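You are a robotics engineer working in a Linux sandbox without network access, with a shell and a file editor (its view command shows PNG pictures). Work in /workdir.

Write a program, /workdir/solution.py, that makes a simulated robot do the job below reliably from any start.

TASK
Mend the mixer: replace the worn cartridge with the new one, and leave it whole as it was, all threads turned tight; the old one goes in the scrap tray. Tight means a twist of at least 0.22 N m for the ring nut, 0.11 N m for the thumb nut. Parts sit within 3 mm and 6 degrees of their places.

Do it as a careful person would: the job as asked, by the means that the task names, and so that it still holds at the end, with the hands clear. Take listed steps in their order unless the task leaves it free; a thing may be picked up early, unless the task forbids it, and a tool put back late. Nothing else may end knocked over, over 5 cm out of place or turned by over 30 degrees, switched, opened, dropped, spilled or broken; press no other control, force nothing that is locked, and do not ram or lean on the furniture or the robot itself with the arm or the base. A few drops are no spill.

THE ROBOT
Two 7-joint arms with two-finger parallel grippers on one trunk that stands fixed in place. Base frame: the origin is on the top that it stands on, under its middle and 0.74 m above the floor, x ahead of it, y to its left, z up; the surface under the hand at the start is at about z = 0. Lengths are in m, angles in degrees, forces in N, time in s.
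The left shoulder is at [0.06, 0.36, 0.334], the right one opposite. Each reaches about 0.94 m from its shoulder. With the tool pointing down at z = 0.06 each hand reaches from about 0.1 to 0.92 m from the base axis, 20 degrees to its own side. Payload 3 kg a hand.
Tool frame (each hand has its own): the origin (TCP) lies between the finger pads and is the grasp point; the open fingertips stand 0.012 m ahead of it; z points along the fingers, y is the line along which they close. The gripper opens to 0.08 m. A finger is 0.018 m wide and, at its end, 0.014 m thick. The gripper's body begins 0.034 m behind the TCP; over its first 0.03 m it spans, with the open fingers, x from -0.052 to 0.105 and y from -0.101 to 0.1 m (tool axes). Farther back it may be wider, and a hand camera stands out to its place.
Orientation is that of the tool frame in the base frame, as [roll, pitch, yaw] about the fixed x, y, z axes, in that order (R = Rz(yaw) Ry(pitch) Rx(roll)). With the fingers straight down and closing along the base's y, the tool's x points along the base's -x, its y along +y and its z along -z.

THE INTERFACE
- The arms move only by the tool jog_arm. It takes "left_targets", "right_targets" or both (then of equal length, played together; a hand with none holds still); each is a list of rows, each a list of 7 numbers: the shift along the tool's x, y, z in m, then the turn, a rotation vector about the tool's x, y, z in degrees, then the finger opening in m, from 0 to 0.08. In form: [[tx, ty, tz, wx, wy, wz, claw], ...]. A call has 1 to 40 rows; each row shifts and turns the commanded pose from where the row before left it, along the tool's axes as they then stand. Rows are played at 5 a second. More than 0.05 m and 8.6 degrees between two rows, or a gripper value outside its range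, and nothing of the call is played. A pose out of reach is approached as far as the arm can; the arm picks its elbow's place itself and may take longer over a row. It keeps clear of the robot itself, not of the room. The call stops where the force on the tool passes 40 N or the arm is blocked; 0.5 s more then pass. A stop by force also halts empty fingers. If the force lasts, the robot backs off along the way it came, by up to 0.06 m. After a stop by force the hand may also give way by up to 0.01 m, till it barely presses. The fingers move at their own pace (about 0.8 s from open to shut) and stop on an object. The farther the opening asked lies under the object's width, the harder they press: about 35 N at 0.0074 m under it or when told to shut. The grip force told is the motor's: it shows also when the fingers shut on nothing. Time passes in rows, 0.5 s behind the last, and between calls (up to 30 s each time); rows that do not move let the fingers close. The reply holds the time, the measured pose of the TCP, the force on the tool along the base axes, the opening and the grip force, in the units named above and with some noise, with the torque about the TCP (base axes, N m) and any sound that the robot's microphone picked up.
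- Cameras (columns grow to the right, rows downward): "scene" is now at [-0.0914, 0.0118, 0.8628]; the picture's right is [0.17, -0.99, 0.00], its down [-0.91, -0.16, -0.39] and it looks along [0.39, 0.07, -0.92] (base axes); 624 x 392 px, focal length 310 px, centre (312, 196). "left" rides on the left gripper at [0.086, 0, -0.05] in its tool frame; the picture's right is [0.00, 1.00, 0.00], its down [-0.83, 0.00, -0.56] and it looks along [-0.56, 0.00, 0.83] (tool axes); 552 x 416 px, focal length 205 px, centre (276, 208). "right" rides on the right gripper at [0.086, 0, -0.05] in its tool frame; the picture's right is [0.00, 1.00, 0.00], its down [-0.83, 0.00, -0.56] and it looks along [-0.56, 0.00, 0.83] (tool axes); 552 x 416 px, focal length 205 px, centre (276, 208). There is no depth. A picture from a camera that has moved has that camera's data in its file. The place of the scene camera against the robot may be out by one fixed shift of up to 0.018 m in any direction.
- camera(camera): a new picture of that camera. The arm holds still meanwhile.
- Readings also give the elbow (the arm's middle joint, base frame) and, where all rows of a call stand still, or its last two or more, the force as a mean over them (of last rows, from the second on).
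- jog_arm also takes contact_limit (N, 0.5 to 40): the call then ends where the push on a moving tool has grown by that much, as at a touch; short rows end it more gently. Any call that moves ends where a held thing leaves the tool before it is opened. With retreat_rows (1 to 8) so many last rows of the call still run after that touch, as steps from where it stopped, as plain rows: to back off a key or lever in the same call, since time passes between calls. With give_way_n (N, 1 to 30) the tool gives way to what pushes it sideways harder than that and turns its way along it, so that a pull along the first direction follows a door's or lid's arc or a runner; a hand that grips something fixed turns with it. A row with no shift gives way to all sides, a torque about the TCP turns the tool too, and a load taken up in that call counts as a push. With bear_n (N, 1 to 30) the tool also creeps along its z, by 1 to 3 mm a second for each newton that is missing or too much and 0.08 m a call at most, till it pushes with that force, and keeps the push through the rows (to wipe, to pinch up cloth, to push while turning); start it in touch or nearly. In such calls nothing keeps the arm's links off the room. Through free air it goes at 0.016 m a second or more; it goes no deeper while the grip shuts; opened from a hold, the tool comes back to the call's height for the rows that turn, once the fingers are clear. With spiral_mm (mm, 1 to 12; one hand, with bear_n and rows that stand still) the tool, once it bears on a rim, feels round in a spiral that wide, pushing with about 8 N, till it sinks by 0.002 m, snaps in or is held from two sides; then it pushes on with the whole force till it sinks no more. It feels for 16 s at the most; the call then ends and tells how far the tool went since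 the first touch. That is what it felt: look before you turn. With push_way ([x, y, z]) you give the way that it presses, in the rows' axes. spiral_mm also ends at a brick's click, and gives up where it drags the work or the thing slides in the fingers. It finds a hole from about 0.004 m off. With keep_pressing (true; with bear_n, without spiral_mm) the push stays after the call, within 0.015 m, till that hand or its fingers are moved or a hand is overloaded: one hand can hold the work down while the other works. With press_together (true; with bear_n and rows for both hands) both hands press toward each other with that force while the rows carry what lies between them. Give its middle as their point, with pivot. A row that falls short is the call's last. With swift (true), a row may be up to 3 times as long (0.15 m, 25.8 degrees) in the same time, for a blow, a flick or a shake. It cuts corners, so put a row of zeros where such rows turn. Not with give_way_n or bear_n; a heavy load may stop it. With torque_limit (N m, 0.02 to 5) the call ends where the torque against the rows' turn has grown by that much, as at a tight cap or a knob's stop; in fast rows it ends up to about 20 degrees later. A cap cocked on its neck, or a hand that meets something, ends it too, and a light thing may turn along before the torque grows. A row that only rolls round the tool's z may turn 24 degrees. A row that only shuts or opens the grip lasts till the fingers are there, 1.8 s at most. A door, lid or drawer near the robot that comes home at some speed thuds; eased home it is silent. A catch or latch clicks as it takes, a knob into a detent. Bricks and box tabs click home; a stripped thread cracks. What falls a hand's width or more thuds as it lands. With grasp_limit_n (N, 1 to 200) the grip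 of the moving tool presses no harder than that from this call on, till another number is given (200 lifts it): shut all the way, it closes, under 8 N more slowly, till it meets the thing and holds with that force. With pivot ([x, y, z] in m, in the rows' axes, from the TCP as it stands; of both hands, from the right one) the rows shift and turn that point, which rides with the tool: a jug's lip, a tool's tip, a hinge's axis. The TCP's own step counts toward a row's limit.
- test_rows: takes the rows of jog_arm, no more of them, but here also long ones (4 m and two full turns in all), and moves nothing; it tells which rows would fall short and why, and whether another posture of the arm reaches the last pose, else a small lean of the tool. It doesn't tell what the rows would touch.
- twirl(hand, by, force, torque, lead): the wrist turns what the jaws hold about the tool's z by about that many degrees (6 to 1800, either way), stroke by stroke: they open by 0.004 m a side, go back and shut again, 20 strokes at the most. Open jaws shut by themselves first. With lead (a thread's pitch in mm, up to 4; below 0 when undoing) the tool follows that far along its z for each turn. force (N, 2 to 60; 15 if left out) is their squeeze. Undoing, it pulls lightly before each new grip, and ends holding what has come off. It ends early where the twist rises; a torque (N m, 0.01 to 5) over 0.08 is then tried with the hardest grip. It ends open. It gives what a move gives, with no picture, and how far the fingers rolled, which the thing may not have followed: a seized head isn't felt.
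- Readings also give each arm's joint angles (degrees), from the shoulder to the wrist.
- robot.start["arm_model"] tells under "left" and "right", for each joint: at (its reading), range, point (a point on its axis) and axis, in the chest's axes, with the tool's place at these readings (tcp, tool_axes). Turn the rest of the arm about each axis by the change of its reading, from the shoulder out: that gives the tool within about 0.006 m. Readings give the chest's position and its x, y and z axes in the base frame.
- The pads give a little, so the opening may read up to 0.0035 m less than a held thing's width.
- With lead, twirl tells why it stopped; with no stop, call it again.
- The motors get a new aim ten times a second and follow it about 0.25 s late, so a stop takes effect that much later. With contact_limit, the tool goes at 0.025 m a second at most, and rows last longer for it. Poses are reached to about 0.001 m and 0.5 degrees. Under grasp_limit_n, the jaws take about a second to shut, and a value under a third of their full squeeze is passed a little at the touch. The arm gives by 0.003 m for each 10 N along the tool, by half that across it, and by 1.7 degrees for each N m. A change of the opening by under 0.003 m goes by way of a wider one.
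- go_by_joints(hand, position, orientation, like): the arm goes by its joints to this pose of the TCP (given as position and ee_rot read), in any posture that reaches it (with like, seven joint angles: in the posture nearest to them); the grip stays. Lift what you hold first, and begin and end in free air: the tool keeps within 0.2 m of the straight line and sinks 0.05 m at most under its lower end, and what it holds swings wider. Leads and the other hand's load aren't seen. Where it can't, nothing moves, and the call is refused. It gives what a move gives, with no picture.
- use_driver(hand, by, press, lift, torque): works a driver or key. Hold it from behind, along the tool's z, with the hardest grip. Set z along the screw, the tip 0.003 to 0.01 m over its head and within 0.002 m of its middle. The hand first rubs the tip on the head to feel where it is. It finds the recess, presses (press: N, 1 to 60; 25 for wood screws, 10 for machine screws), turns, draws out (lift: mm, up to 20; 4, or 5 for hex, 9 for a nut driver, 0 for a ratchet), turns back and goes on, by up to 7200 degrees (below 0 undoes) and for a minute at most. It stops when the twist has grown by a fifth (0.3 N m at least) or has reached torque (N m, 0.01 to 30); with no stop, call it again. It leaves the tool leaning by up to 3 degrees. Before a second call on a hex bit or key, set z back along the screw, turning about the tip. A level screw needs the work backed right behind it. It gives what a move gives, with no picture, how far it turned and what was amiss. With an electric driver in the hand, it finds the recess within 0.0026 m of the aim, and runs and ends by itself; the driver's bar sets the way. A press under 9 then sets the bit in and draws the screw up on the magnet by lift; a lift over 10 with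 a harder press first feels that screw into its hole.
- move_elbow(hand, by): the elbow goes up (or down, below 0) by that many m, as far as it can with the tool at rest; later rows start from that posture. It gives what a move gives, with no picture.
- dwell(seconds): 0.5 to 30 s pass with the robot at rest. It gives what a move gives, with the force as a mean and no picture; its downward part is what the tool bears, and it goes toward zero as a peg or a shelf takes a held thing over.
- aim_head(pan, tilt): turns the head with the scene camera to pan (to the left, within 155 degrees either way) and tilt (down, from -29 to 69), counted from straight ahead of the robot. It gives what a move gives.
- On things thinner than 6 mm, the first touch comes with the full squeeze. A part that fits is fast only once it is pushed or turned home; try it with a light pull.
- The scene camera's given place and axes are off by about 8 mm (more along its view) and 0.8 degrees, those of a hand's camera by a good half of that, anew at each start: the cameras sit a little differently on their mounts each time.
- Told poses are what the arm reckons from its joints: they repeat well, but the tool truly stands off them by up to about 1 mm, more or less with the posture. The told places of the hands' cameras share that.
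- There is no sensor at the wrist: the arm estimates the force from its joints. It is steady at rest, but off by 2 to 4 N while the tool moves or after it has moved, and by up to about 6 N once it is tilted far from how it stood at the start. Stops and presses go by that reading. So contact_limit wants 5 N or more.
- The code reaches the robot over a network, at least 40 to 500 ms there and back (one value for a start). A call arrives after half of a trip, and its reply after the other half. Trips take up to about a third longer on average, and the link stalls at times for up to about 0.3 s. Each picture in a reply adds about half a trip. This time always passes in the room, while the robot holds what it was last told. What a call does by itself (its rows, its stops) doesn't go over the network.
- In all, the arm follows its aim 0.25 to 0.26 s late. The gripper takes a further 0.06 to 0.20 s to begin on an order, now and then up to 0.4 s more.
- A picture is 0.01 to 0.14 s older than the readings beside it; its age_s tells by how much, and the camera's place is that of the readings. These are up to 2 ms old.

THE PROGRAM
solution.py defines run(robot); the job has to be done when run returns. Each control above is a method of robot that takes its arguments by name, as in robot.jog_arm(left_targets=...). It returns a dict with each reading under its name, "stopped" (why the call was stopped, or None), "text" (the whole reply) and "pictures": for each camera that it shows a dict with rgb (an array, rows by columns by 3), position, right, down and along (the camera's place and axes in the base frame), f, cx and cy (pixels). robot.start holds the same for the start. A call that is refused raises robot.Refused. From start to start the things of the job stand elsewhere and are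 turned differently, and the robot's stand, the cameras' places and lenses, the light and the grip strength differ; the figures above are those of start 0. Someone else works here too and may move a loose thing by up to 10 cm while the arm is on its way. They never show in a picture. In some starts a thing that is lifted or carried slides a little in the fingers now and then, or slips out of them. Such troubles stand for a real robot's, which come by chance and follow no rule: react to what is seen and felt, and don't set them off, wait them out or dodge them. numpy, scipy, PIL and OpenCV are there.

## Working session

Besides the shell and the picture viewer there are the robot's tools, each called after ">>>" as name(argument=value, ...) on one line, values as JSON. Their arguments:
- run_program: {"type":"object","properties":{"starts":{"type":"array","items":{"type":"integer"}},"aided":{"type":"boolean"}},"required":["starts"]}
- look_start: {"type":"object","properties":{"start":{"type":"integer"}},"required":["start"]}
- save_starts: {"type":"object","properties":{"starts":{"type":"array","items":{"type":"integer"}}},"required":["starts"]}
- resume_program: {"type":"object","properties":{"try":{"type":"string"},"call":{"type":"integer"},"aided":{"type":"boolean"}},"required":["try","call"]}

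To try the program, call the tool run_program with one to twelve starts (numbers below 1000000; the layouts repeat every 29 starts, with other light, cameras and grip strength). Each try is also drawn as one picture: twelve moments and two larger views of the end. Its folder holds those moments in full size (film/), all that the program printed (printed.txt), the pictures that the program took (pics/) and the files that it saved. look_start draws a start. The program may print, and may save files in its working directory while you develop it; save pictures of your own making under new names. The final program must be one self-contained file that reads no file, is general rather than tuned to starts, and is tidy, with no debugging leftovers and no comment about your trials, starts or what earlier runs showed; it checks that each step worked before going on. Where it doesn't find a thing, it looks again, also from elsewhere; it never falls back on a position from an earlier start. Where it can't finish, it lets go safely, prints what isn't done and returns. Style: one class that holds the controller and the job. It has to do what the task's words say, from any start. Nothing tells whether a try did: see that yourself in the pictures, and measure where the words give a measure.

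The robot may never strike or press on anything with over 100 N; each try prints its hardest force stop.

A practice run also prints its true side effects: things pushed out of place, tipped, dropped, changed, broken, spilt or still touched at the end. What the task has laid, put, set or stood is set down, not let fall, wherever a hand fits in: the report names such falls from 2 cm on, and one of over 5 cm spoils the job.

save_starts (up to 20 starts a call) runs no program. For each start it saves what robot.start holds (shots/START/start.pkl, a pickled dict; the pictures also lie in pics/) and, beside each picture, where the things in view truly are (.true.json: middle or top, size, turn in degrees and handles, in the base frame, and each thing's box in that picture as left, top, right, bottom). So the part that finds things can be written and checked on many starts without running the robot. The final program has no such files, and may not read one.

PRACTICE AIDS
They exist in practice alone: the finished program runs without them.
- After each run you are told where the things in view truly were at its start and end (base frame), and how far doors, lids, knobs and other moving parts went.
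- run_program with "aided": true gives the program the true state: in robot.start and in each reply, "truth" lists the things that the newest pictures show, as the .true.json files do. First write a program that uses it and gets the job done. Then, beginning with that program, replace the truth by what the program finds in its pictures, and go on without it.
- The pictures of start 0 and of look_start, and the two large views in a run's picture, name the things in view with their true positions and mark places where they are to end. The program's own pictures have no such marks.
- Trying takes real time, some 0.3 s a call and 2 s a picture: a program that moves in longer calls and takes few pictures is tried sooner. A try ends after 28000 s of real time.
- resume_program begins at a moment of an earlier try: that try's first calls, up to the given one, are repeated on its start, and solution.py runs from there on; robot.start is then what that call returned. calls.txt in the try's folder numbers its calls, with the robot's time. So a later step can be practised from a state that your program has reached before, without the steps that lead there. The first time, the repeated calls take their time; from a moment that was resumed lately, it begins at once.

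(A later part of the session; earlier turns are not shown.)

```bash
cd /workdir; sed -n 520,900p solution.py
```

```text
        heights = self.relief[0][cells(places)]
        return np.where((self.fixed[cells(places)] > 0) | (places[:, 0] < 0), np.nan, heights * (heights < 0.015))

    def outline(self, opening):
        """Points on the hand and its load, in the tool's frame."""
        return np.vstack([PALM, *fingers(opening)] + ([points(self.held, *self.grip)[::3]] if self.held else []))

    def sunk(self, pose, outline):
        """How far the hand in this pose would have to rise to clear the chart, for each of the margins."""
        R, p = frame(pose), pose[:3]
        inward = unit(R[:, :2] @ R[:, :2].T @ unit((SHOULDER - p) * [1, 1, 0]))
        cloud = np.vstack([outline @ R.T, WRIST + 0.088 * inward - 0.21 * R[:, 2]]) + p
        return (self.relief[(slice(None), *cells(cloud))] - cloud[:, 2]).max(1)

    def clearance(self, pose, outline):
        return MARGINS[self.sunk(pose, outline) <= 0].max(initial=0)

    def route(self, stops, cruise):
        """Poses that lead through the stops, rising over what is in the way; None if that is too high."""
        line = [self.pose()]
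        for stop in stops:
            change = stop - line[-1]
            count = int(max(np.hypot(*change[:2]) / 0.028, np.hypot(*change[3:]) / 7.8)) + 1
            line += list(np.linspace(line[-1], stop, count + 1)[1:])
        outline = self.outline(max(self.claw, self.now['right_finger_gap']))
        need = np.array([np.maximum(pose[2] + self.sunk(pose, outline) + 0.014, cruise) for pose in line])
        if need[1:, 0].max() > CEILING:
            return None
        need = np.where(need < CEILING, need, cruise).max(1)
        need = np.maximum(need[:-1], need[1:])
        climb = np.maximum.accumulate(np.r_[line[0][2], need])
        descent = np.maximum.accumulate(np.r_[line[-1][2], need[::-1]])
        way = [line[0]]
        for a, b, level in zip(line, line[1:], np.minimum(climb[1:], descent[:0:-1])):
            way += [raised(a, level - a[2])] * int(abs(level - way[-1][2]) > 1e-4) + [raised(b, level - b[2])]
        return way[1:] + [line[-1]]

    def approach(self, goals, short=0.0):
        """Goes to that much above the first of the goals that is in reach, and returns its number, or None."""
        self.chart(self.things)
        failed = []
        for number, goal in enumerate(goals):
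            if failed.count(tuple(goal[3:])) > 1 or len(failed) > 40:
                continue
            above = raised(goal, short)
            detour = [np.r_[MIDWAY, self.pose()[3:]], np.r_[MIDWAY, goal[3:]]]
            for stops, cruise in (([above], CRUISE), ([above], 0.05), (detour + [above], CRUISE)):
                way = self.route(stops, cruise)
                if way and self.reaches(way + [goal]):
                    self.follow(way)
                    return number
            failed.append(tuple(goal[3:]))
        return None

    def travel(self, goals, short=0.0):
        number = self.approach(goals, short)
        if number is None:
            raise RuntimeError('the hand finds no way there')
        return goals[number]

    # The eye

    def look(self):
        picture = self.robot.camera(camera='right')['pictures']['right']
        R, p = self.tool()
        hand = fingers(self.now['right_finger_gap']) + ([points(self.held, *self.grip)] if self.held else [])
        return {**remounted(analyse(picture), self.mount), 'hand': [piece @ R.T + p for piece in hand]}

    def uncluttered(self, view, name):
        known = {other: points(other, *pose) for other, pose in self.others(name).items() if other not in self.unsure}
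        outlines = [known.pop(flat) for flat in (PLATE, TRAY) if flat in known]
        wall = box((WALL, WALL), (-1, 1), (0, 0.1), 0.05) + self.axis
        return masked(view, [wall, *view['hand'], *PILLARS, *known.values()], outlines)

    def hidden(self, eye, point):
        ray = np.linspace(eye, point, 80)[:-2]
        return (self.relief[0][cells(ray)] > ray[:, 2] + 0.002).any()

    def look_at(self, name, point, height, yaw, earlier=()):
        """Looks down at the point from about that height and yaw, where nothing hides it, unlike the earlier views."""
        self.chart(self.others(name))
        distance = apart(point, SHOULDER)
        place = point + unit((point - SHOULDER) * [1, 1, 0]) * (np.clip(distance, 0.38, 0.74) - distance)
        outline, stands = self.outline(self.claw), []
        yaws = windings(place, self.yaw + np.arange(0, 360, 30))
        for turn, (back, tilt) in itertools.product(yaws, ((0, 0), (0.06, 0), (0, -20), (0.1, -20))):
            pose = np.r_[place[:2] - back * spin(Z, turn)[:2, 0], height, turn, tilt]
            pose = raised(pose, max(self.sunk(pose, outline)[-1] + 0.014, 0))
            eye = pose[:3] + frame(pose) @ CAMERA
            askew = max(0.91 - unit(point - eye) @ frame(pose) @ GAZE, 0)
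            effort = abs(wrapped(turn - yaw)) / 1000 + back + pose[2] - tilt / 300 + 5 * strain(pose)
            again = any(np.linalg.norm(view['eye'] - eye) < 0.05 for view in earlier)
            stands.append((effort + 3 * askew + self.hidden(eye, point) + again, pose))
        self.approach([pose for _, pose in sorted(stands, key=lambda stand: stand[0]) if pose[2] < CEILING])
        return self.look()

    def on_mixer(self, p):
        return apart(p, self.axis) < 0.02 and p[2] > 0.06

    def worth(self, name, hit):
        """The score of a hit, scaled so that 1 counts as found; on the mixer much of a part is hidden."""
        return hit[0] / SURE[name] * (1.3 if self.on_mixer(hit[2]) else 1)

    def promise(self, name, hit):
        """The worth of a hit, less for each time that the thing was missed there."""
        return self.worth(name, hit) * 0.7 ** sum(apart(middle(name, *hit[1:]), place) < 0.03 for place in self.misses)

    def miss(self, name):
        self.unsure.add(name)
        self.misses.append(middle(name, *self.things[name]))

    def sighting(self, name, view):
        return refine([view], SHAPES[name], *self.things[name], 0.005, turns=[Z] * (name in (HANDLE, TRAY)))

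    def glimpsed(self, name, view):
        return self.worth(name, self.sighting(name, view)) > 0.6

    def recheck(self, name, view, worth=0.7):
        """Whether the thing shows where it is thought to be; its pose is then corrected."""
        hit = self.sighting(name, view)
        if self.worth(name, hit) > worth:
            self.things[name] = hit[1:]
        return self.worth(name, hit) > worth

    def refresh(self, view):
        """Follows the loose things that someone has moved; returns whether there was one."""
        self.chart(self.things)
        changed = False
        for name, (R, p) in list(self.things.items()):
            top = np.r_[middle(name, R, p)[:2], points(name, R, p)[:, 2].max()]
            if name not in SURE or name in self.unsure or self.on_mixer(p) or lean(R) > 8:
                continue
            if not shows(view, top) or self.hidden(view['eye'], top) or self.glimpsed(name, view):
                continue
            level = [T for T in rests(name) if lean(T) < 1]
            hits = search(self.uncluttered(view, name), SHAPES[name], level, top, 0.12, self.floor)
            if hits and self.worth(name, hits[0]) > 0.9:
                self.things[name], changed = hits[0][1:], True
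        return changed

    def candidates(self, name, view, centre, reach, ways=rests):
        """Poses in which the thing may show, on the table or on the mixer: best first."""
        self.chart(self.others(name))
        hits = search(self.uncluttered(view, name), SHAPES[name], ways(name), centre, reach, self.floor, keep=12)
        if name in SEAT and apart(centre, self.axis) < reach and shows(view, self.axis + 0.14 * Z):
            places = self.axis + np.arange(SEAT[name], 0.18, 0.002)[:, None] * Z
            _, R, p = ranked(sweep(view, SHAPES[name], R, places) for R in rests(name) if lean(R) < 1)[0]
            hits.append(refine([view], SHAPES[name], R, p, 0.003, LEVEL, LEVEL))
        return sorted(hits, key=lambda hit: apart(middle(name, *hit[1:]), centre) - self.promise(name, hit))

    def grounded(self, name, R, p):
        """The pose laid flat on what is under it, if it is nearly so; else just kept out of the table."""
        T = spin(Z, heading(R[:, 0])) @ spin(X, 180 * (lean(R) > 90))
        q = middle(name, R, p) - middle(name, T, 0)
        gap = points(name, T, q)[:, 2].min() - self.floor(q[None])[0]
        if lean(T.T @ R) < 11 and abs(gap) < 0.005:
            return T, q - gap * Z
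        return R, p - min(points(name, R, p)[:, 2].min(), 0) * Z

    def examine(self, name, R, p):
        """Looks closely and returns whether two views agree that the thing is there; its pose is then noted."""
        self.things[name], centre, mounted = (R, p), middle(name, R, p), self.on_mixer(p)
        views, hits = [], []
        for turn in (0, 120, 120):
            view = self.look_at(name, centre, 0.21 if name == TRAY or mounted else 0.11, self.pose()[3] + turn, views)
            for ways in (rests, leanings)[:1 + (name in SEAT)]:
                found = self.candidates(name, view, centre, 0.03, ways)
                hits += [hit for hit in found if self.on_mixer(hit[2]) == mounted][:3]
            views.append(view if mounted else self.uncluttered(view, name))
            fits = [refine([other, views[-1]], SHAPES[name], *hit[1:], 0.004, LEVEL, LEVEL, 8)
                    for other in views[:-1] for hit in hits]
            fits = [fit for fit in fits if self.worth(name, fit) > 1]
            if fits:
                break
        else:
            self.miss(name)
            return False
        self.things[name] = refine(views, SHAPES[name], *self.grounded(name, *ranked(fits)[0][1:]), 0.003)[1:]
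        self.unsure.discard(name)
        return True

    def locate(self, name):
        """Finds a thing where it was, else round there, else anywhere on the table."""
        guess, yaw = middle(name, *self.things[name]) + 0.01 * Z, self.pose()[3]
        looks = [(guess, 0.22, 0, 0.16), (guess, 0.26, 180, 0.24)]
        table = sorted(lattice((0.12, 0.38, 0.62), (-0.5, -0.2, 0.1, 0.4), [0.02]), key=lambda q: apart(q, guess))
        looks += [(place, 0.3, turn, 0.22) for turn in (0, 150) for place in table]
        for centre, height, turn, reach in looks:
            view = self.look_at(name, centre, height, yaw + turn)
            if name not in self.unsure and self.recheck(name, view):
                self.refresh(view)
                return
            self.unsure.add(name)
            for hit in self.candidates(name, view, centre, reach):
                if self.promise(name, hit) > 0.75 and self.examine(name, *hit[1:]):
                    return
        self.misses = []
        raise RuntimeError(f'the {name} is nowhere to be seen')

    def find_mixer(self, view):
        """Poses of the whole mixer under each thing that looks like its thumb nut."""
        near = lattice((-0.004, 0, 0.004), (-0.004, 0, 0.004), [-SEAT[NUT]])
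        shape, hits = MIXER[MIXER[:, 12] != CHROME], []
        nuts = search(view, SHAPES[NUT], [LEVEL], 0.35 * X, 0.4, lambda places: np.full(len(places), SEAT[NUT]), 5)
        for _, _, p in nuts:
            _, R, p = ranked(sweep(view, shape, spin(Z, yaw), p + near) for yaw in range(0, 360, 6))[0]
            hits.append(refine([view], shape, R, p, 0.006, turns=[Z], swing=3))
        return hits

    def find(self, name, views, centre, reach):
        """The pose of a thing that the views agree on most, with its score in the best of them."""
        self.chart(self.others(name))
        shape, found = SHAPES[name], []
        hits = [hit for view in views for hit in search(view, shape, rests(name), centre, reach, self.floor, 5)[:2]]
        for _, R, p in hits:
            scores = [refine([view], shape, R, p, 0.008)[0] for view in views if shows(view, middle(name, R, p))]
            found.append((sum(scores), max(scores, default=0), R, p))
        return ranked(found)[0][1:] if found else (0, LEVEL, centre)

    def place_mixer(self, axis, yaw):
        """Notes where the mixer stands, and charts the wall behind it and the robot."""
        self.axis, self.yaw = np.r_[axis[:2], 0], yaw
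        for name in (PLATE, BODY, SPOUT, WORN, RING, DOME, HANDLE, NUT):
            self.things[name] = spin(Z, yaw), self.axis + SEAT.get(name, 0) * Z
        self.fixed[:] = GROUND[..., 0] > self.axis[0] + WALL
        for x, y, radius, height in ROBOT:
            self.wall_off(np.hypot(GROUND[..., 0] - x, np.abs(GROUND[..., 1]) - y) < radius, height)

    def place_leaflet(self, views):
        """Fixes the leaflet's pose, and charts the stand behind it."""
        for reach in (0.05, 0.4):
            score, R, p = self.find(LEAFLET, views, self.things[LEAFLET][1], reach)
            if score > 0.25:
                break
        else:
            raise RuntimeError('the leaflet is nowhere to be seen')
        self.things[LEAFLET] = R, p
        self.wall_off((np.abs((GROUND - p[:2]) @ R[:2, :2] - [0.2, 0]) < [0.16, 0.215]).all(2), 0.27)

    def calibrate(self, views):
        """Finds the mixer's axis and the camera's true mount together, from views all round the mixer."""
        targets = ((HEAD, np.array([[0, 0.015, 0.17], [0, -0.015, 0.17], [-0.03, 0, 0.165], [0.01, 0, 0.175]]), 1.0),
                   (SHAPES[PLATE], lattice((-0.04, 0.04), (-0.05, 0.05), [0.012]), 0.7))

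        def errors(x, marks):
            misses = [weight * (project(remounted(view, x[:7]), corners @ spin(Z, x[9]).T + [*x[7:9], 0]) - pixels)
                      for view, corners, pixels, weight in marks]
            return np.r_[np.ravel(misses), x[:7] / np.repeat([0.01, 0.02], [3, 4])]

        x = np.r_[np.zeros(7), self.axis[:2], self.yaw]
        for span in (0.02, 0.005, 0.002, 0.002):
            marks = []
            for view, (shape, corners, weight) in itertools.product(views, targets):
                trial, edges = remounted(view, x[:7]), shape[shape[:, 12] < PLAIN]
                score, R, p = refine([trial], edges, spin(Z, x[9]), np.r_[x[7:9], 0], span, turns=[Z], swing=1.5)
                if score > 0.2:
                    marks.append((view, corners, project(trial, corners @ R.T + p), weight))
            x = least_squares(errors, x, loss='cauchy', f_scale=0.7, x_scale=[0.01] * 9 + [0.6], args=(marks,)).x
        if len(marks) < 9 or np.median(np.abs(errors(x, marks))) > 0.6:
            raise RuntimeError('the views of the mixer do not agree')
        self.mount = x[:7]
        self.place_mixer(x[7:9], x[9])

    def survey(self):
        """Finds the mixer, the leaflet behind it, the tray and the new cartridge."""
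        self.mount, views, hits = np.zeros(7), [], []
        self.rise(0.36)
        for stand in OVERVIEW:
            self.follow(list(np.linspace(self.pose(), stand, 4)[1:]))
            views.append(self.look())
            hits = ranked(hits + self.find_mixer(views[-1]))
            if len(views) >= 3 and hits and hits[0][0] > 0.22:
                break
        if not hits:
            raise RuntimeError('the mixer is nowhere to be seen')
        self.place_mixer(hits[0][2], heading(hits[0][1][:, 0]))
        self.things[LEAFLET] = self.find(LEAFLET, views, self.axis + 0.24 * X, 0.28)[1:]
        for turn, height in ((180, 0.27), (180, 0.21), (90, 0.21), (0, 0.21), (0, 0.27)):
            views.append(self.look_at(None, self.axis + 0.19 * Z, height, self.yaw + turn))
        self.calibrate(views)
        views = [remounted(view, self.mount) for view in views]
        self.place_leaflet(views)
        for name in (TRAY, NEW):
            overview = [self.uncluttered(view, name) for view in views[:4]]
            self.things[name] = self.find(name, overview, 0.35 * X, 0.44)[1:]
            self.locate(name)

    # The hand

    def close_on(self, name, grip, width, tolerance=0.003):
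        self.jaws(0)
        self.gap = self.now['right_finger_gap']
        if abs(self.gap - width) > tolerance:
            self.miss(name)
            raise RuntimeError(f'the fingers did not meet the {name}')
        del self.things[name]
        self.held, self.grip, self.misses, self.shoves = name, grip, [], []

    def load(self):
        """The pose of the part in the hand."""
        R, p = self.tool()
        return R @ self.grip[0], p + R @ self.grip[1]

    def forget(self):
        """Notes that the part is no longer in the hand, and returns its name."""
        name, self.things[self.held], self.held = self.held, self.load(), None
        return name

    def open_for(self, width, slack=SLACKS[0]):
        self.opening = width + slack
        self.jaws(self.opening)

    def feel_down(self, to, force, beyond=0.0):
        """Lowers the hand gently to that height, or so much beyond it, and returns how far above it it came to bear."""
        for _ in range(2):
            self.rise(to - beyond, 0.0015 if beyond else 0.0025, contact_limit=force)
            if self.tool()[1][2] < to + 0.003:
                break
        return self.tool()[1][2] - to

    def reach_for(self, name, pose):
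        """Lowers the open hand round the part."""
        if self.feel_down(pose[2], 8) > 0.004:
            self.unsure.add(name)
            raise RuntimeError(f'something is in the way of the {name}')
        if not self.now['stopped']:
            self.follow([pose])

    def holds(self, name):
        """Ways to take a loose part: (pose, the part's pose once the fingers are shut, whether it is fit for use)."""
        R, p = self.things[name]
        along = heading(R[:, 0] if name == HANDLE else R[:, 2])
        for yaw in windings(p, (along, along + 180) if name == HANDLE else range(0, 360, 10)) * int(lean(R) < 6):
            yield np.r_[p + HOLD[name] * R[:, 2], yaw, 0], (R, p), True
        for (point, axes, skew), yaw in itertools.product(PINCHES[name], windings(p, along + np.arange(0, 360, 15))):
            closing = spin(Z, yaw)[:, 1] @ R
            askew = np.degrees(np.arccos(min(np.linalg.norm(closing * axes), 1)))
            T, centre = R @ spin(unit(np.cross(closing * axes, closing)), askew), p + R @ point
            for tilt in TILTS * int(askew < skew):
                pose = np.r_[centre - 0.006 * frame([0, 0, 0, yaw, tilt])[:, 2], yaw, tilt]
                yield pose, (T, centre - T @ point), False

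    def overlap(self, cloud):
        """The share of the points that lie inside something low."""
        heights = self.relief[0][cells(cloud)]
        return np.mean((heights > cloud[:, 2] + 0.002) & (heights < 0.06))

    def grips(self, name, righting):
        """The holds for which there is room, best first; with righting, only those that bring the part nearer upright.

        Each is (pose, opening, grip, the width between the shut fingers, whether the part is fit for use)."""
        self.chart(self.others(name))
        cloud, found = points(name, *self.things[name]), []
        for pose, straight, ready in self.holds(name):
            R, turned = frame(pose), points(name, *straight)
            before, after = ((piece - pose[:3]) @ R for piece in (cloud, turned))
            wide, y = (piece[(np.abs(piece[:, 0]) < 0.012) & (piece[:, 2] < 0.013), 1] for piece in (before, after))
            width, span = (WIDTH[name],) * 2 if ready else (np.ptp(y), 2 * np.abs(wide).max())
            jammed = self.overlap(turned) > self.overlap(cloud) + 0.1
            if jammed or before[:, 2].min() < -0.03 or abs(y.min() + y.max()) > 0.004:
                continue
            for slack in SLACKS:
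                swept = [finger for gap in np.arange(width, span + slack, 0.02) for finger in fingers(gap)]
                outline = np.vstack([self.outline(span + slack), *swept])
                lift = max(self.sunk(pose, outline)[1] + 0.002, 0)
                if lift > 0.005 or span + slack > 0.08:
                    continue
                goal = raised(pose, lift)
                grip = R.T @ straight[0], R.T @ (straight[1] - goal[:3])
                cost, _, last = (-1, 0, 0) if ready else min(landings(name, grip), default=(9, 0, 180))
                if not righting or last < settled(name, self.things[name][0]):
                    cost += 2 * strain(goal) + abs(pose[4]) / 500 + abs(pose[3] - self.yaw) / 1e4
                    cost += 4 * np.abs(turned - cloud).max() + 10 * lift - 4 * self.clearance(goal, outline) - 5 * slack
                    found.append((cost, goal, span + slack, grip, width, ready))
        return [way[1:] for way in sorted(found, key=lambda way: way[0])]

    def crowding(self, places):
        """How unfit the places are for a part: far from the arm's best reach, near low things or near tall ones."""
        low, tall = (CELL * cv2.distanceTransform(np.uint8(self.relief[0] < height), cv2.DIST_L2, 5)[cells(places)]
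                     for height in (0.008, 0.05))
        off = np.abs(apart(places.T, SHOULDER) - 0.48)
```

```bash
cd /workdir; sed -n 900,1270p solution.py
```

```text
        off = np.abs(apart(places.T, SHOULDER) - 0.48)
        return np.maximum(0.3 * off, 2 * off - 0.36) - np.minimum(low, 0.12) - np.minimum(tall, 0.15) / 2

    def lanes(self, name):
        """For each direction in which a loose part can slide: the direction, and (length, cost) for each length."""
        R, p = self.things[name]
        centre, cloud = middle(name, R, p), points(name, R, p)[::5]
        core = np.vstack([centre + (cloud - centre) * share for share in (0.3, 0.7)])
        ways, lengths = [spin(Z, angle)[:, 0] for angle in range(0, 360, 15)], np.arange(0.03, 0.1, 0.02)
        ends = np.array([[centre + length * way for length in lengths] for way in ways])
        self.chart({other: pose for other, pose in self.others(name).items() if other != SPOUT})
        step = cloud[:, 2].min() + 0.005
        free = [[self.relief[0][cells(core + end - centre)].max() < step for end in row] for row in ends]
        self.chart(self.others(name))
        costs = self.crowding(ends.reshape(-1, 3)).reshape(len(ways), -1) + 0.1 * lengths
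        costs += 0.03 * sum(apart(ends.T, place).T < 0.015 for place in self.shoves)
        for way, cost, clear in zip(ways, costs, np.cumprod(free, 1)):
            # Along its axis a lying part does not roll, and a handle that stands on its edge topples.
            cost -= (0.2 if name == HANDLE else 0.02) * (abs(way @ R[:, 2]) - way @ R[:, 2] / 2 * (name == HANDLE))
            yield way, list(zip(lengths, cost))[:clear.sum()]

    def pushes(self, name):
        """Ways to push a loose part toward the open with shut fingers, best first: (pose, shift, the part's goal)."""
        R, p = self.things[name]
        cloud = points(name, R, p)
        foot, top = cloud[:, 2].min(), cloud[:, 2].max()
        levels = [top - 0.009] if name == HANDLE and settled(name, R) == 90 else [foot + 0.004, foot + 0.016]
        outline, footprint, found = self.outline(0), cKDTree(cloud[:, :2]), []
        for (way, lane), level in itertools.product(self.lanes(name), levels):
            met = cloud[cloud[:, 2] > min(level + 0.003, top - 0.003)]
            centre = met.mean(0)
            met = met[np.abs((met - centre) @ np.cross(Z, way)) < 0.012]
            lever = ((centre - met) @ way).max(initial=0)  # a push from far behind the middle slews the part round
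            for yaw, tilt in itertools.product(windings(p, range(0, 360, 15)) * (len(met) > 0), TILTS):
                pose = np.r_[centre[:2], level, yaw, tilt]
                hand = outline @ frame(pose).T
                pose[:3] -= np.r_[0.012 * frame(pose)[:2, 2], hand[:, 2].min()]
                palm, tips = (piece[piece[:, 2] + pose[2] < top + 0.004] for piece in np.split(hand, [len(PALM)]))
                if not len(tips):
                    continue
                pose[:3] += ((met @ way).min() - ((tips + pose[:3]) @ way).max() - 0.006) * way
                cramped = self.sunk(pose, outline) > -0.002
                if cramped[0] or (footprint.query(palm[:, :2] + pose[:2])[0] < 0.012).any():
                    continue
                for length, cost in lane:
                    shift = np.r_[(length + 0.006) * way, 0, 0]
                    cramped |= self.sunk(pose + shift, outline) > -0.002
                    if cramped[0]:
                        break
                    cost += strain(pose) + level + lever + abs(tilt) / 5000 + 0.1 * cramped[1]
                    found.append((cost, pose, shift, middle(name, R, p) + length * way))
        return [way[1:] for way in sorted(found, key=lambda way: way[0])]

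    def shove(self, name):
        self.jaws(0)
        ways = self.pushes(name)
        number = self.approach([way[0] for way in ways], 0.05)
        if number is None:
            self.miss(name)
            raise RuntimeError(f'the {name} lies out of reach')
        pose, shift, goal = ways[number]
        self.shoves.append(goal)
        if self.feel_down(pose[2], 6) < 0.004:
            self.play(self.rows([pose + shift], 0.005), contact_limit=10)
            self.play(self.rows([self.pose() - 0.004 * unit(shift)]))
        self.rise(pose[2] + 0.05)
        self.open_for(WIDTH[name])
        self.unsure.add(name)
        self.locate(name)

    def pick(self, name, righting=False):
        """Takes a loose part up and returns whether it is then fit for use; where there is no room, shoves it first."""
        self.open_for(WIDTH[name])
        for shoves in range(5):
            ways, (R, p) = self.grips(name, righting and not shoves), self.things[name]
            short = max(points(name, R, p)[:, 2].max() - HOLD[name] + 0.035, 0.045)
            number = self.approach([way[0] for way in ways], short)
            if number is not None:
                break
            self.shove(name)
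        else:
            raise RuntimeError(f'there is no room to take the {name}')
        pose, opening, grip, width, ready = ways[number]
        if ready and not self.recheck(name, self.look(), 1):
            self.miss(name)
            raise RuntimeError(f'the {name} is no longer where it was')
        T, q = self.things[name]
        pose = np.r_[q + T @ R.T @ (pose[:3] - p), pose[3] + heading((T @ R.T)[:, 0]), pose[4]]
        self.open_for(opening, 0)
        self.follow([raised(pose, short)])
        self.reach_for(name, pose)
        self.close_on(name, grip, width, 0.003 if ready else 0.005)
        self.draw_out()
        self.rise(pose[2] + 0.04)
        return ready

    def draw_out(self):
        """Draws the held part out sideways from under anything that overhangs it."""
        self.chart(self.things)
        pose, outline = raised(self.pose(), 0.016), self.outline(self.gap)
        for length, angle in itertools.product(np.arange(0, 0.1, 0.01), range(0, 360, 15)):
            goal = pose + np.r_[length * spin(Z, angle)[:, 0], 0, 0]
            if self.sunk(goal, outline)[1] < 0.035:
                if length:
                    self.play(self.rows([pose, goal], 0.01), contact_limit=12)
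                return

    def parking(self):
        """Open places on the table, each with its cost: away from the mixer, and from the other things' ways to it."""
        self.chart(self.things, points(WORN, *self.things[TRAY]))
        places = lattice(np.arange(0.24, 0.62, 0.03), np.arange(-0.42, 0.1, 0.03), [0])
        places = places[(np.abs(apart(places.T, SHOULDER) - 0.53) < 0.17) & (places[:, 1] > self.axis[1] - 0.58)]
        far = apart(places.T, self.axis)
        costs = self.crowding(places) + 0.1 * far + 0.6 * np.maximum(0.25 - far, 0)
        for p in (p for name, (_, p) in self.things.items() if name in SURE and not self.on_mixer(p)):
            aside = np.abs(np.cross(places - self.axis, p - self.axis)[:, 2]) / np.maximum(far, apart(p, self.axis))
            costs += 0.3 * np.maximum(0.09 - aside, 0)
        return sorted(zip(costs, places), key=lambda spot: spot[0])[:50]

    def awkwardness(self, pose):
        """How hard it will be to take the held part again and right it, if it is laid down from this pose."""
        R, p = frame(pose) @ self.grip[0], pose[:3] + frame(pose) @ self.grip[1]
        yaw = heading(R[:, 0] if self.held == HANDLE else -R[:, 2])
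        again = np.r_[(p + R @ PINCHES[self.held][-1][0])[:2], 0.02, yaw, min(TILTS)]
        return abs(wrapped(yaw - heading(p - SHOULDER) - 45)) / 1000 + strain(again) - 8 * self.clearance(again, PALM)

    def spots(self):
        """Poses in which to set the held part down, best first: the worn cartridge in the tray, others on the table."""
        name, now, tilts = self.held, self.pose(), landings(self.held, self.grip)
        tilts = tilts[:2] + [way for way in tilts[2:] if way[1] % 15 == 0 and abs(way[1] - now[4]) < 16]
        if name == WORN:
            self.chart(self.things)
            R, p = self.things[TRAY]
            offsets = itertools.product((-0.03, -0.015, 0, 0.015, 0.03), repeat=2)
            places = [(0.5 * np.hypot(x, y), p + R @ [x, y, 0.005]) for x, y in offsets]
        else:
            places = self.parking()
        outline, found = self.outline(self.gap + SLACKS[0]), []
        for (cost, place), (upset, tilt, last) in itertools.product(places, tilts):
            height = place[2] + 0.001 - (outline @ frame([0, 0, 0, 0, tilt])[2]).min()
            for yaw in windings(place, range(0, 360, 30)):
                pose = np.r_[place[:2], height, yaw, tilt]
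                room, effort = self.clearance(pose, outline), 2 * strain(pose) + abs(yaw - now[3]) / 1e4
                if last and name != WORN:
                    effort += self.awkwardness(pose)
                found += [(cost + upset + effort - 4 * room, pose)] * int(room > 0)
        return [pose for _, pose in sorted(found, key=lambda spot: spot[0])]

    def set_down(self):
        name = self.held
        for _ in range(4):
            if name == WORN and TRAY in self.unsure:
                self.locate(TRAY)
            pose = self.travel(self.spots(), 0.045)
            view = self.look()
            if name == WORN and not self.glimpsed(TRAY, view):
                self.unsure.add(TRAY)
            elif not self.refresh(view):
                break
        self.rise(pose[2] + 0.012)
        if self.feel_down(pose[2], 5, 0.01) > 0.009:
            raise RuntimeError(f'something is in the way under the {name}')
        R, p = self.things[self.forget()]
        self.rise(self.tool()[1][2] + 0.001)
        self.open_for(min(self.gap, 0.08 - SLACKS[0]))
        self.rise(pose[2] + 0.045)
        self.follow([raised(pose, 0.045)])
        self.things[name] = spin(Z, heading(R[:, 0])), np.r_[p[:2], 0.004 * (name == WORN)]
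        if lean(R) > 6 or not self.recheck(name, self.look()):
            self.unsure.add(name)
            self.locate(name)

    # The mixer

    def over_mixer(self, height, yaw):
        return [np.r_[self.axis[:2], height, turn, 0] for turn in windings(self.axis, (yaw, yaw + 180))]

    def twirl(self, **arguments):
        stop = self.call('twirl', hand='right', **arguments)
        self.claw = 0.0 if 'still held' in stop else min(self.now['right_finger_gap'], 0.08)
        return stop

    def take_off(self, name):
        R, p = self.things[name]
        self.open_for(WIDTH[name])
        height = max(p[2] + HOLD[name], LOWEST)
        goals = self.over_mixer(height, heading(R[:, 0]) if name == HANDLE else self.yaw)
        pose = self.travel(goals, 0.21 - height)
        self.follow([raised(pose, 0.008)])
        self.reach_for(name, pose)
        for _ in range(3 if name in THREADS else 0):
            if 'come off' in self.twirl(by=-840, force=30, lead=-THREADS[name][0]):
                break
            self.open_for(WIDTH[name])
            self.follow([np.r_[pose[:3], self.pose()[3:]]])
        self.close_on(name, (self.tool()[0].T @ spin(Z, heading(R[:, 0])), HOLD[name] * Z), WIDTH[name])
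        top = SOCKET_TOP if name in (WORN, NEW) else STEM_TOP
        if (self.rise(self.tool()[1][2] + 0.008, 0.002, contact_limit=12 if name in THREADS else 35)
                or self.rise(top + HOLD[name] + 0.018, 0.01)):
            self.miss(self.forget())
            raise RuntimeError(f'the {name} does not come off')

    def put_on(self, name):
        """Lowers the held part onto the mixer until it is home, or rests on the start of its thread."""
        top = SOCKET_TOP if name == NEW else STEM_TOP
        goals = self.over_mixer(top + self.grip[1][2] + 0.012, self.yaw)
        if name == HANDLE:
            turn = heading(self.load()[0][:, 0]) - self.pose()[3]
            goals = [goal for goal in goals if abs(wrapped(goal[3] + turn - self.yaw)) < 90]
        pose = self.travel(goals)
        score, R, p = self.height_fit(name, self.look(), *self.load())
        if score < 0.12:
            raise RuntimeError(f'the {name} does not sit right in the fingers')
        home = self.tool()[1][2] - p[2] + SEAT[name] + (0.003 * THREADS[name][0] if name in THREADS else 0)
        if name == HANDLE:
            self.follow([pose + [0, 0, 0, wrapped(self.yaw - heading(R[:, 0])), 0]])
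        self.heard = ''
        for slack in (0.0025, 0.0035, 0.0035, 0.0035):
            self.rise(home - 0.004, 0.003, contact_limit=7)
            if self.tool()[1][2] < home + slack or 'snap' in self.heard:
                break
            self.play([np.zeros(6)] * 5, bear_n=10, spiral_mm=3)
        else:
            raise RuntimeError(f'the {name} does not go home')
        if name not in THREADS:
            self.rise(self.tool()[1][2] - 0.004, 0.002)
            self.rise(self.tool()[1][2] + 0.004)
        if name in (DOME, HANDLE) and 'snap' not in self.heard:
            raise RuntimeError(f'the {name} does not snap home')
        self.things[self.forget()] = spin(Z, self.yaw), self.axis + SEAT[name] * Z

    def tighten(self, name):
        """Runs the nut down its thread, then turns it in slow strokes until it has withstood the twist three times."""
        pitch, force, torque = THREADS[name]
        start = np.r_[self.axis[:2], max(SEAT[name] + HOLD[name], LOWEST), heading(self.axis - SHOULDER) + 45, 0]
        if name == RING:
            self.open_for(WIDTH[name])
            self.rise(LOWEST + 0.003 * pitch)
        self.twirl(by=900, force=force, torque=torque, lead=pitch)
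        turned, withstood = self.now['fingers rolled'], 0
        for _ in range(24):
            self.open_for(WIDTH[name])
            self.follow([start])
            self.jaws(0)
            withstood += 'torque grew' in self.play([[0, 0, 0, 0, 0, 2]] * 40, torque_limit=torque)
            turned += start[3] - self.pose()[3]
            if withstood == 3:
                break
        if withstood < 3 or turned < 900:
            raise RuntimeError(f'the {name} does not run home and get tight')

    def height_fit(self, name, view, R, p):
        return refine([view], SHAPES[name], R, p, 0.007, [view['axes'][:, 0], Z], [Z] * (name == HANDLE), 8)

    def seated(self, name):
        """Whether the part shows in its place on the mixer, from one side or another."""
        R, p = spin(Z, self.yaw), self.axis + SEAT[name] * Z
        for turn in (0, 90, 180):
            score, T, q = self.height_fit(name, self.look_at(None, self.axis + 0.19 * Z, 0.21, self.yaw + turn), R, p)
            if score > 0.17 and -0.005 < q[2] - p[2] < 0.0028 and abs(heading((T @ R.T)[:, 0])) < 4:
                return True
        return False

    # The job

    def in_tray(self):
        R, p = self.things[TRAY]
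        return (np.abs((points(WORN, *self.things[WORN]) - p) @ R) < [0.062, 0.072, 0.09]).all()

    def remove(self, name):
        if name in self.unsure:
            self.locate(name)
        if self.on_mixer(self.things[name][1]):
            if name == WORN:
                self.locate(TRAY)
            self.take_off(name)
            self.set_down()

    def scrap(self):
        for name in (TRAY, WORN):
            self.locate(name)
        if WORN in self.fallen or not self.in_tray():
            self.fallen.discard(WORN)
            self.pick(WORN)
            self.set_down()
        if not self.in_tray():
            raise RuntimeError('the worn cartridge is not in the tray')

    def fetch(self, name):
        """Takes the part upright into the hand; one that lies otherwise is first turned over or brought nearer."""
        self.locate(name)
        righting = False
        for _ in range(6):
            R, p = self.things[name]
            if self.on_mixer(p):
                return self.take_off(name)
            if self.pick(name, righting):
                return None
            self.set_down()
            righting = settled(name, self.things[name][0]) >= max(settled(name, R), 90)
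        raise RuntimeError(f'the {name} does not stay upright')

    def install(self, name):
        self.fetch(name)
        self.put_on(name)
        self.unsure.add(name)
        if name in THREADS:
            self.tighten(name)
        self.open_for(WIDTH[name])
        if not self.seated(name):
            raise RuntimeError(f'the {name} is not in its place')
        self.unsure.discard(name)

    def free_hand(self):
        """Sets down what the hand holds, or lets go of what it has met."""
        if self.held:
            self.set_down()
        else:
            self.jaws(max(self.opening, self.claw))

    def insist(self, step, *arguments):
        self.misses, self.shoves = [], []
        for attempt in range(TRIES):
            try:
                if attempt:
                    self.free_hand()
                return step(*arguments)
            except RuntimeError as trouble:
                print(f'Trouble: {trouble}.')
        raise RuntimeError(f'{TRIES} attempts failed')

    def stow_left_arm(self):
        aside = [0.36, 0.56, 0.52]
        self.call('go_by_joints', hand='left', position=aside, orientation=[180, 0, 180],
                  like=[0, -30, -35, 125, -20, 85, -25])
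        if apart(self.now['left_position'], aside) > 0.05:
            raise RuntimeError('the left arm did not get out of the way')

    def withdraw(self):
        """Leaves the hand empty and well above the work."""
        try:
            self.free_hand()
            if self.axis is not None:
                self.travel(self.over_mixer(0.34, self.yaw))
        except RuntimeError as trouble:
            print(f'Trouble: {trouble}.')
            if self.held:
                self.forget()
                self.rise(0, 0.005, contact_limit=6)
            self.jaws(self.opening)
            self.rise(0.34)

    def run(self):
        steps = [('clear the left arm', self.stow_left_arm), ('find the things', self.survey)]
        steps += [(f'take off the {name}', self.remove, name) for name in (NUT, HANDLE, DOME, RING, WORN)]
        steps += [(f'fit the {name}', self.install, name) for name in (NEW, RING, DOME, HANDLE, NUT)]
        steps += [('leave the worn cartridge in the tray', self.scrap)]
        try:
            while steps:
                self.insist(*steps[0][1:])
                steps.pop(0)
            print('The mixer is mended.')
        except RuntimeError as trouble:
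            print(f'Giving up: {trouble}. Not done: {"; ".join(step[0] for step in steps)}.')
        self.withdraw()


def run(robot):
    Mender(robot).run()
```

```bash
cd /workdir/runs/045_start111; ls; wc -l calls.txt; tail -75 calls.txt | cut -c1-260
```

```text
calls.txt
film
film.png
pics
printed.txt
solution.py
395 calls.txt
321 801.0 s jog_arm
322 804.9 s jog_arm
323 806.2 s jog_arm
324 807.0 s jog_arm
325 808.3 s jog_arm
326 808.5 s test_rows
327 810.4 s jog_arm
328 811.4 s jog_arm
329 812.5 s jog_arm
330 812.6 s camera
331 813.3 s test_rows
332 818.1 s jog_arm
333 819.2 s jog_arm
334 819.3 s camera
335 820.6 s jog_arm
336 821.2 s test_rows
337 823.9 s jog_arm
338 824.9 s jog_arm
339 825.1 s camera
340 826.2 s jog_arm
341 827.4 s jog_arm
342 831.9 s jog_arm
343 833.1 s jog_arm
344 834.2 s jog_arm
345 835.4 s jog_arm
346 836.5 s jog_arm
347 836.6 s test_rows
348 842.7 s jog_arm
349 843.8 s jog_arm
350 843.9 s camera
351 846.4 s jog_arm
352 906.6 s twirl
353 907.7 s jog_arm
354 911.4 s jog_arm
355 912.4 s jog_arm
356 913.5 s jog_arm
357 927.3 s jog_arm
358 928.8 s jog_arm
359 932.0 s jog_arm
360 933.0 s jog_arm
361 934.1 s jog_arm
362 935.3 s jog_arm
363 946.0 s jog_arm
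364 947.2 s jog_arm
365 950.4 s jog_arm
366 951.4 s jog_arm
367 952.5 s jog_arm
368 954.0 s jog_arm
369 956.4 s jog_arm
370 957.6 s jog_arm
371 959.0 s jog_arm
372 960.1 s jog_arm
373 961.5 s jog_arm
374 963.2 s jog_arm
375 964.4 s jog_arm
376 965.7 s jog_arm
377 966.9 s jog_arm
378 969.0 s jog_arm
379 970.2 s jog_arm
380 970.4 s test_rows
381 974.6 s jog_arm
382 974.8 s camera
383 975.2 s test_rows
384 978.2 s jog_arm
385 978.5 s camera
386 978.9 s test_rows
387 980.4 s jog_arm
388 981.4 s jog_arm
389 982.4 s jog_arm
390 982.6 s camera
391 983.7 s jog_arm
392 983.8 s test_rows
393 987.3 s jog_arm
394 988.4 s jog_arm
395 989.4 s jog_arm
```

```bash
cd /workdir/runs/045_start106; ls; wc -l calls.txt; sed -n 55,130p calls.txt | cut -c1-260
```

```text
calls.txt
film
film.png
pics
printed.txt
solution.py
127 calls.txt
55 190.4 s jog_arm
56 191.4 s jog_arm
57 192.1 s test_rows
58 197.3 s jog_arm
59 197.4 s camera
60 199.2 s jog_arm
61 202.3 s jog_arm
62 203.1 s jog_arm
63 204.1 s jog_arm
64 205.1 s jog_arm
65 206.3 s jog_arm
66 207.3 s jog_arm
67 207.5 s camera
68 208.9 s jog_arm
69 209.0 s test_rows
70 217.6 s jog_arm
71 219.2 s jog_arm
72 220.6 s jog_arm
73 222.0 s jog_arm
74 223.2 s jog_arm
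75 224.8 s jog_arm
76 226.4 s jog_arm
77 228.1 s jog_arm
78 228.8 s test_rows
79 234.8 s jog_arm
80 235.8 s jog_arm
81 236.8 s jog_arm
82 236.9 s camera
83 238.0 s jog_arm
84 239.4 s jog_arm
85 240.5 s jog_arm
86 241.2 s test_rows
87 243.4 s jog_arm
88 243.6 s camera
89 244.8 s jog_arm
90 245.9 s jog_arm
91 247.1 s jog_arm
92 247.9 s test_rows
93 250.1 s jog_arm
94 250.2 s camera
95 251.4 s jog_arm
96 252.5 s jog_arm
97 253.7 s jog_arm
98 254.5 s test_rows
99 256.7 s jog_arm
100 257.6 s jog_arm
101 258.6 s jog_arm
102 258.8 s camera
103 260.2 s jog_arm
104 261.3 s jog_arm
105 262.6 s jog_arm
106 263.4 s test_rows
107 265.6 s jog_arm
108 265.6 s camera
109 266.8 s jog_arm
110 267.9 s jog_arm
111 269.1 s jog_arm
112 269.9 s test_rows
113 272.1 s jog_arm
114 272.1 s camera
115 273.6 s jog_arm
116 274.9 s jog_arm
117 276.1 s jog_arm
118 276.9 s test_rows
119 279.0 s jog_arm
120 280.0 s jog_arm
121 280.1 s camera
122 281.3 s jog_arm
123 282.5 s jog_arm
124 283.6 s jog_arm
125 284.8 s jog_arm
126 285.8 s jog_arm
127 288.6 s jog_arm
```

```bash
cd /workdir/dev; cat devtail.py; cat tr2.sh rep.sh build.sh ed.py; ls; ls /workdir/runs/045_start111/pics | head -80
```

```text
import builtins, pickle, time, traceback, functools
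np.set_printoptions(precision=4, suppress=True, linewidth=200)
_log = open('log.txt', 'w')
def log(*a): builtins.print(*a, file=_log, flush=True)
def print(*a): log('PRINT', *a); builtins.print(*a) if not str(a[0]).startswith(('Trouble','DROP')) else 0
_TN = {NUT: 'thumb nut', HANDLE: 'mixer handle', DOME: 'dome cover', RING: 'ring nut', WORN: 'worn cartridge', NEW: 'new cartridge', TRAY: 'scrap', LEAFLET: 'leaflet'}
def _fmt(v):
    if isinstance(v, dict): return 'view'
    if isinstance(v, (list, tuple)):
        if len(v) == 3 and isinstance(v[1], np.ndarray) and v[1].shape == (3, 3): return '(%.2f lean %.0f %s)' % (v[0], lean(v[1]), v[2].round(4))
        return '[%d: %s]' % (len(v), ' '.join(_fmt(q) for q in v[:2]))
    if isinstance(v, np.ndarray): return 'lean %.0f' % lean(v) if v.shape == (3, 3) else str(v.round(4))
    if isinstance(v, float): return '%.4f' % v
    return str(v)[:110]
class Dev(Mender):
    depth = 0; n = 0; truth = {}; label = ''
    def call(self, control, **a):
        try: return super().call(control, **a)
        finally:
            l = self.now; self.elbow = min(getattr(self, 'elbow', (9,)), (l['right_elbow'][2], *l['right_elbow'][:2])); self.calls = getattr(self, 'calls', 0) + 1
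            for t in l.get('truth') or []: self.truth[t['name']] = t
            extra = {k: v for k, v in a.items() if k not in ('right_targets', 'hand', 'like')}
            if extra or l['stopped'] or l.get('heard'):
                t = self.truth.get(_TN.get(self.held)); rel = ''
                if t and l.get('truth'): rel = 'TRUE rel %s tilt %s yaw %s' % (((np.array(t['centre']) - self.tool()[1]) * 1000).round(1), t['tilt'], t['yaw'])
                log('  ' * self.depth + f"> {control} {extra} t={l['time_s']} {self.pose().round(4)} F={l['right_force']} gap={l['right_finger_gap']} {l.get('fingers rolled', '')} {rel} {l.get('heard') or ''} {(l['stopped'] or '').replace('the force on the tool changed by as much as was asked', 'TOUCH').split(';')[0][:140]}")
    def look(self):
        camera = self.robot.camera
        def keep(**a):
            r = camera(**a); p = r['pictures']['right']; self.n += 1
            for t in r.get('truth') or []: self.truth[t['name']] = t
            d = {k: v for k, v in p.items() if k != 'rgb'}
            d.update(png=cv2.imencode('.png', p['rgb'][:, :, ::-1])[1], truth=r.get('truth'), held=self.held, read={k: v for k, v in self.now.items() if k not in ('pictures', 'text', 'truth')},
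                     state={k: getattr(self, k) for k in ('mount', 'axis', 'yaw', 'things', 'unsure', 'held', 'grip', 'gap', 'claw', 'opening')})
            pickle.dump(d, open(f"v{self.n:03d}_{self.label}.pkl", 'wb')); log('  ' * self.depth + f'picture {self.n} at {self.pose().round(3)}')
            return r
        class Proxy:
            camera = staticmethod(keep)
        robot, self.robot = self.robot, Proxy
        try: return super().look()
        finally: self.robot = robot
    def reaches(self, way):
        ok = super().reaches(way)
        if not ok: log('  ' * self.depth + 'unreachable', way[-1].round(3))
        return ok
    def err(self, name):
        t = self.truth.get(_TN.get(name))
        if t is None or name not in self.things: return ''
        R, p = self.things[name]; P = points(name, R, p); c = p + R @ ((SHAPES[name][:, :3].min(0) + SHAPES[name][:, :3].max(0)) / 2)
        return 'ERR %s tilt %s/%.0f' % (((c - np.array(t.get('centre', t.get('top')))) * 1000).round(1), t.get('tilt'), lean(R))
def _wrap(k):
    f = getattr(Mender, k)
    @functools.wraps(f)
    def g(self, *a, **kw):
        big = k in ('survey', 'remove', 'install', 'scrap', 'locate', 'examine', 'pick', 'set_down', 'take_off', 'put_on', 'tighten', 'seated', 'withdraw', 'shove')
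        old = self.label
        if big:
            log('  ' * self.depth + k, *map(_fmt, a), 't=%s' % self.now['time_s']); self.depth += 1
            self.label = k.replace('_', '') + '_' + str(a[0] if a and isinstance(a[0], str) else self.held).replace(' ', '')
        t0 = time.process_time()
        try:
            r = f(self, *a, **kw)
            name = a[0] if a and isinstance(a[0], str) else None
            if k != 'recheck' or not r or len(a) > 2 and a[2] != 0.6 or len(a) == 2:
                log('  ' * self.depth + '=', k, *([] if big else map(_fmt, a)), '->', _fmt(r), self.err(name) if k in ('recheck', 'examine', 'locate') else '', 'cpu %.1f' % (time.process_time() - t0))
            return r
        finally:
            self.label = old
            if big: self.depth -= 1
    setattr(Dev, k, g)
for _k in 'survey remove install scrap locate examine pick set_down take_off put_on tighten seated withdraw recheck refresh candidates find calibrate grips spots feel_down shove pushes approach'.split(): _wrap(_k)
_refine = refine
def refine(*a, **kw):
    r = _refine(*a, **kw)
    import sys
    if sys._getframe(1).f_code.co_name in ('height_fit',) or sys._getframe(2).f_code.co_name == 'recheck': log('        refine', _fmt(r), 'moved', ((r[2] - a[3]) * 1000).round(1), 'turn %.1f' % heading((r[1] @ a[2].T)[:, 0]))
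    return r
def run(robot):
    j = Dev(robot)
    try: j.run()
    except Exception: print(traceback.format_exc())
    print('t', j.now['time_s'], 'pictures', j.n, 'lowest elbow', j.elbow, 'cpu %.0f' % time.process_time())
#!/bin/bash
# tr2.sh run pattern [lines] [width]: compact trace from the first line that matches
awk "/$2/{g=1} g{print}" /workdir/runs/$1/log.txt | grep -v "unreachable\|refine\|^ *picture\|= approach .*[0-9] *cpu\|= refresh\|candidates\|feel_down\|= locate\|= shove\|^ *locate\|^ *examine\|= spots\|contact_limit': 6" | sed 's/  */ /g; s/cpu.*//' | cut -c1-${4:-190} | head -${3:-30}
#!/bin/bash
# short report of a run
for d in /workdir/runs/$1_*; do echo "== $(basename $d): $(grep -h '^PRINT' $d/log.txt | sed 's/PRINT //' | cut -c1-150 | tr '\n' '|')"; done
#!/bin/bash
cd /workdir/dev; cat see.py job1.py job2.py job3.py > final.py
if [ "$1" = final ]; then cp final.py ../solution.py; else cat final.py devtail.py $1 > ../solution.py; fi
python -c "import ast;ast.parse(open('/workdir/solution.py').read())"; wc -l final.py
def sub(f, *pairs):
    s=open(f).read()
    for a,b in pairs:
        assert s.count(a)==1,(f,a,s.count(a))
        s=s.replace(a,b)
    open(f,'w').write(s)
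def between(f, a, b, new):
    s=open(f).read(); i=s.index(a); j=s.index(b,i+1) if b else len(s)
    open(f,'w').write(s[:i]+new+s[j:])
b2.py
bak
base.py
build.sh
cal.pkl
cal0.py
cal_new.pkl
cal_old.pkl
cases.pkl
crops.py
data.py
devtail.py
ed.py
exam.log
exam.pkl
exam_0.5.pkl
exam_0.pkl
final.py
g1.py
geo.py
geo2.py
geo3.py
job1.py
job2.py
job3.py
ov.py
p1.py
p2.py
plan.pkl
ref.pkl
rep.sh
res.py
see.py
show.py
syn.pkl
t_cal.py
t_cal2.py
t_cand.py
t_cases.py
t_drop.py
t_exam.py
t_exam2.py
t_hand.py
t_hand2.py
t_leaf.py
t_mix.py
t_mix2.py
t_one.py
t_park.py
t_part.py
t_plan.py
t_rest.py
t_seat.py
t_sheet.py
t_syn.py
t_syn2.py
t_tmp.py
t_tmp2.py
tr.sh
tr2.sh
v1.py
vis.py
x1.py
x2.py
000_left.json
000_left.png
000_right.json
000_right.png
000_scene.json
000_scene.png
005_right.json
005_right.png
007_right.json
007_right.png
010_right.json
010_right.png
016_right.json
016_right.png
022_right.json
022_right.png
028_right.json
028_right.png
032_right.json
032_right.png
037_right.json
037_right.png
042_right.json
042_right.png
049_right.json
049_right.png
075_right.json
075_right.png
083_right.json
083_right.png
104_right.json
104_right.png
114_right.json
114_right.png
133_right.json
133_right.png
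143_right.json
143_right.png
167_right.json
167_right.png
175_right.json
175_right.png
179_right.json
179_right.png
196_right.json
196_right.png
205_right.json
205_right.png
210_right.json
210_right.png
216_right.json
216_right.png
231_right.json
231_right.png
238_right.json
238_right.png
242_right.json
242_right.png
248_right.json
248_right.png
260_right.json
260_right.png
296_right.json
296_right.png
301_right.json
301_right.png
307_right.json
307_right.png
323_right.json
323_right.png
332_right.json
332_right.png
336_right.json
336_right.png
341_right.json
341_right.png
354_right.json
354_right.png
364_right.json
364_right.png
```

```bash
cd /workdir; ls runs/045_start111/pics | tail -12; ls runs/045_start111/film; python - <<'E'
import cv2,numpy as np,glob
fs=sorted(glob.glob('runs/045_start111/pics/*_right.png'))[-12:]
ims=[]
for f in fs:
    im=cv2.imread(f); cv2.putText(im,f.split('/')[-1],(5,20),0,0.7,(0,255,255),2); ims.append(cv2.resize(im,None,fx=0.75,fy=0.75,interpolation=cv2.INTER_AREA))
cv2.imwrite('pics/m1.png',np.vstack([np.hstack(ims[i:i+4]) for i in range(0,12,4)]))
E
```

```text
368_right.json
368_right.png
373_right.json
373_right.png
385_right.json
385_right.png
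419_right.json
419_right.png
422_right.json
422_right.png
427_right.json
427_right.png
00_0s.png
01_28s.png
02_66s.png
03_88s.png
04_201s.png
05_236s.png
06_294s.png
07_418s.png
08_518s.png
09_671s.png
10_832s.png
11_990s.png
```

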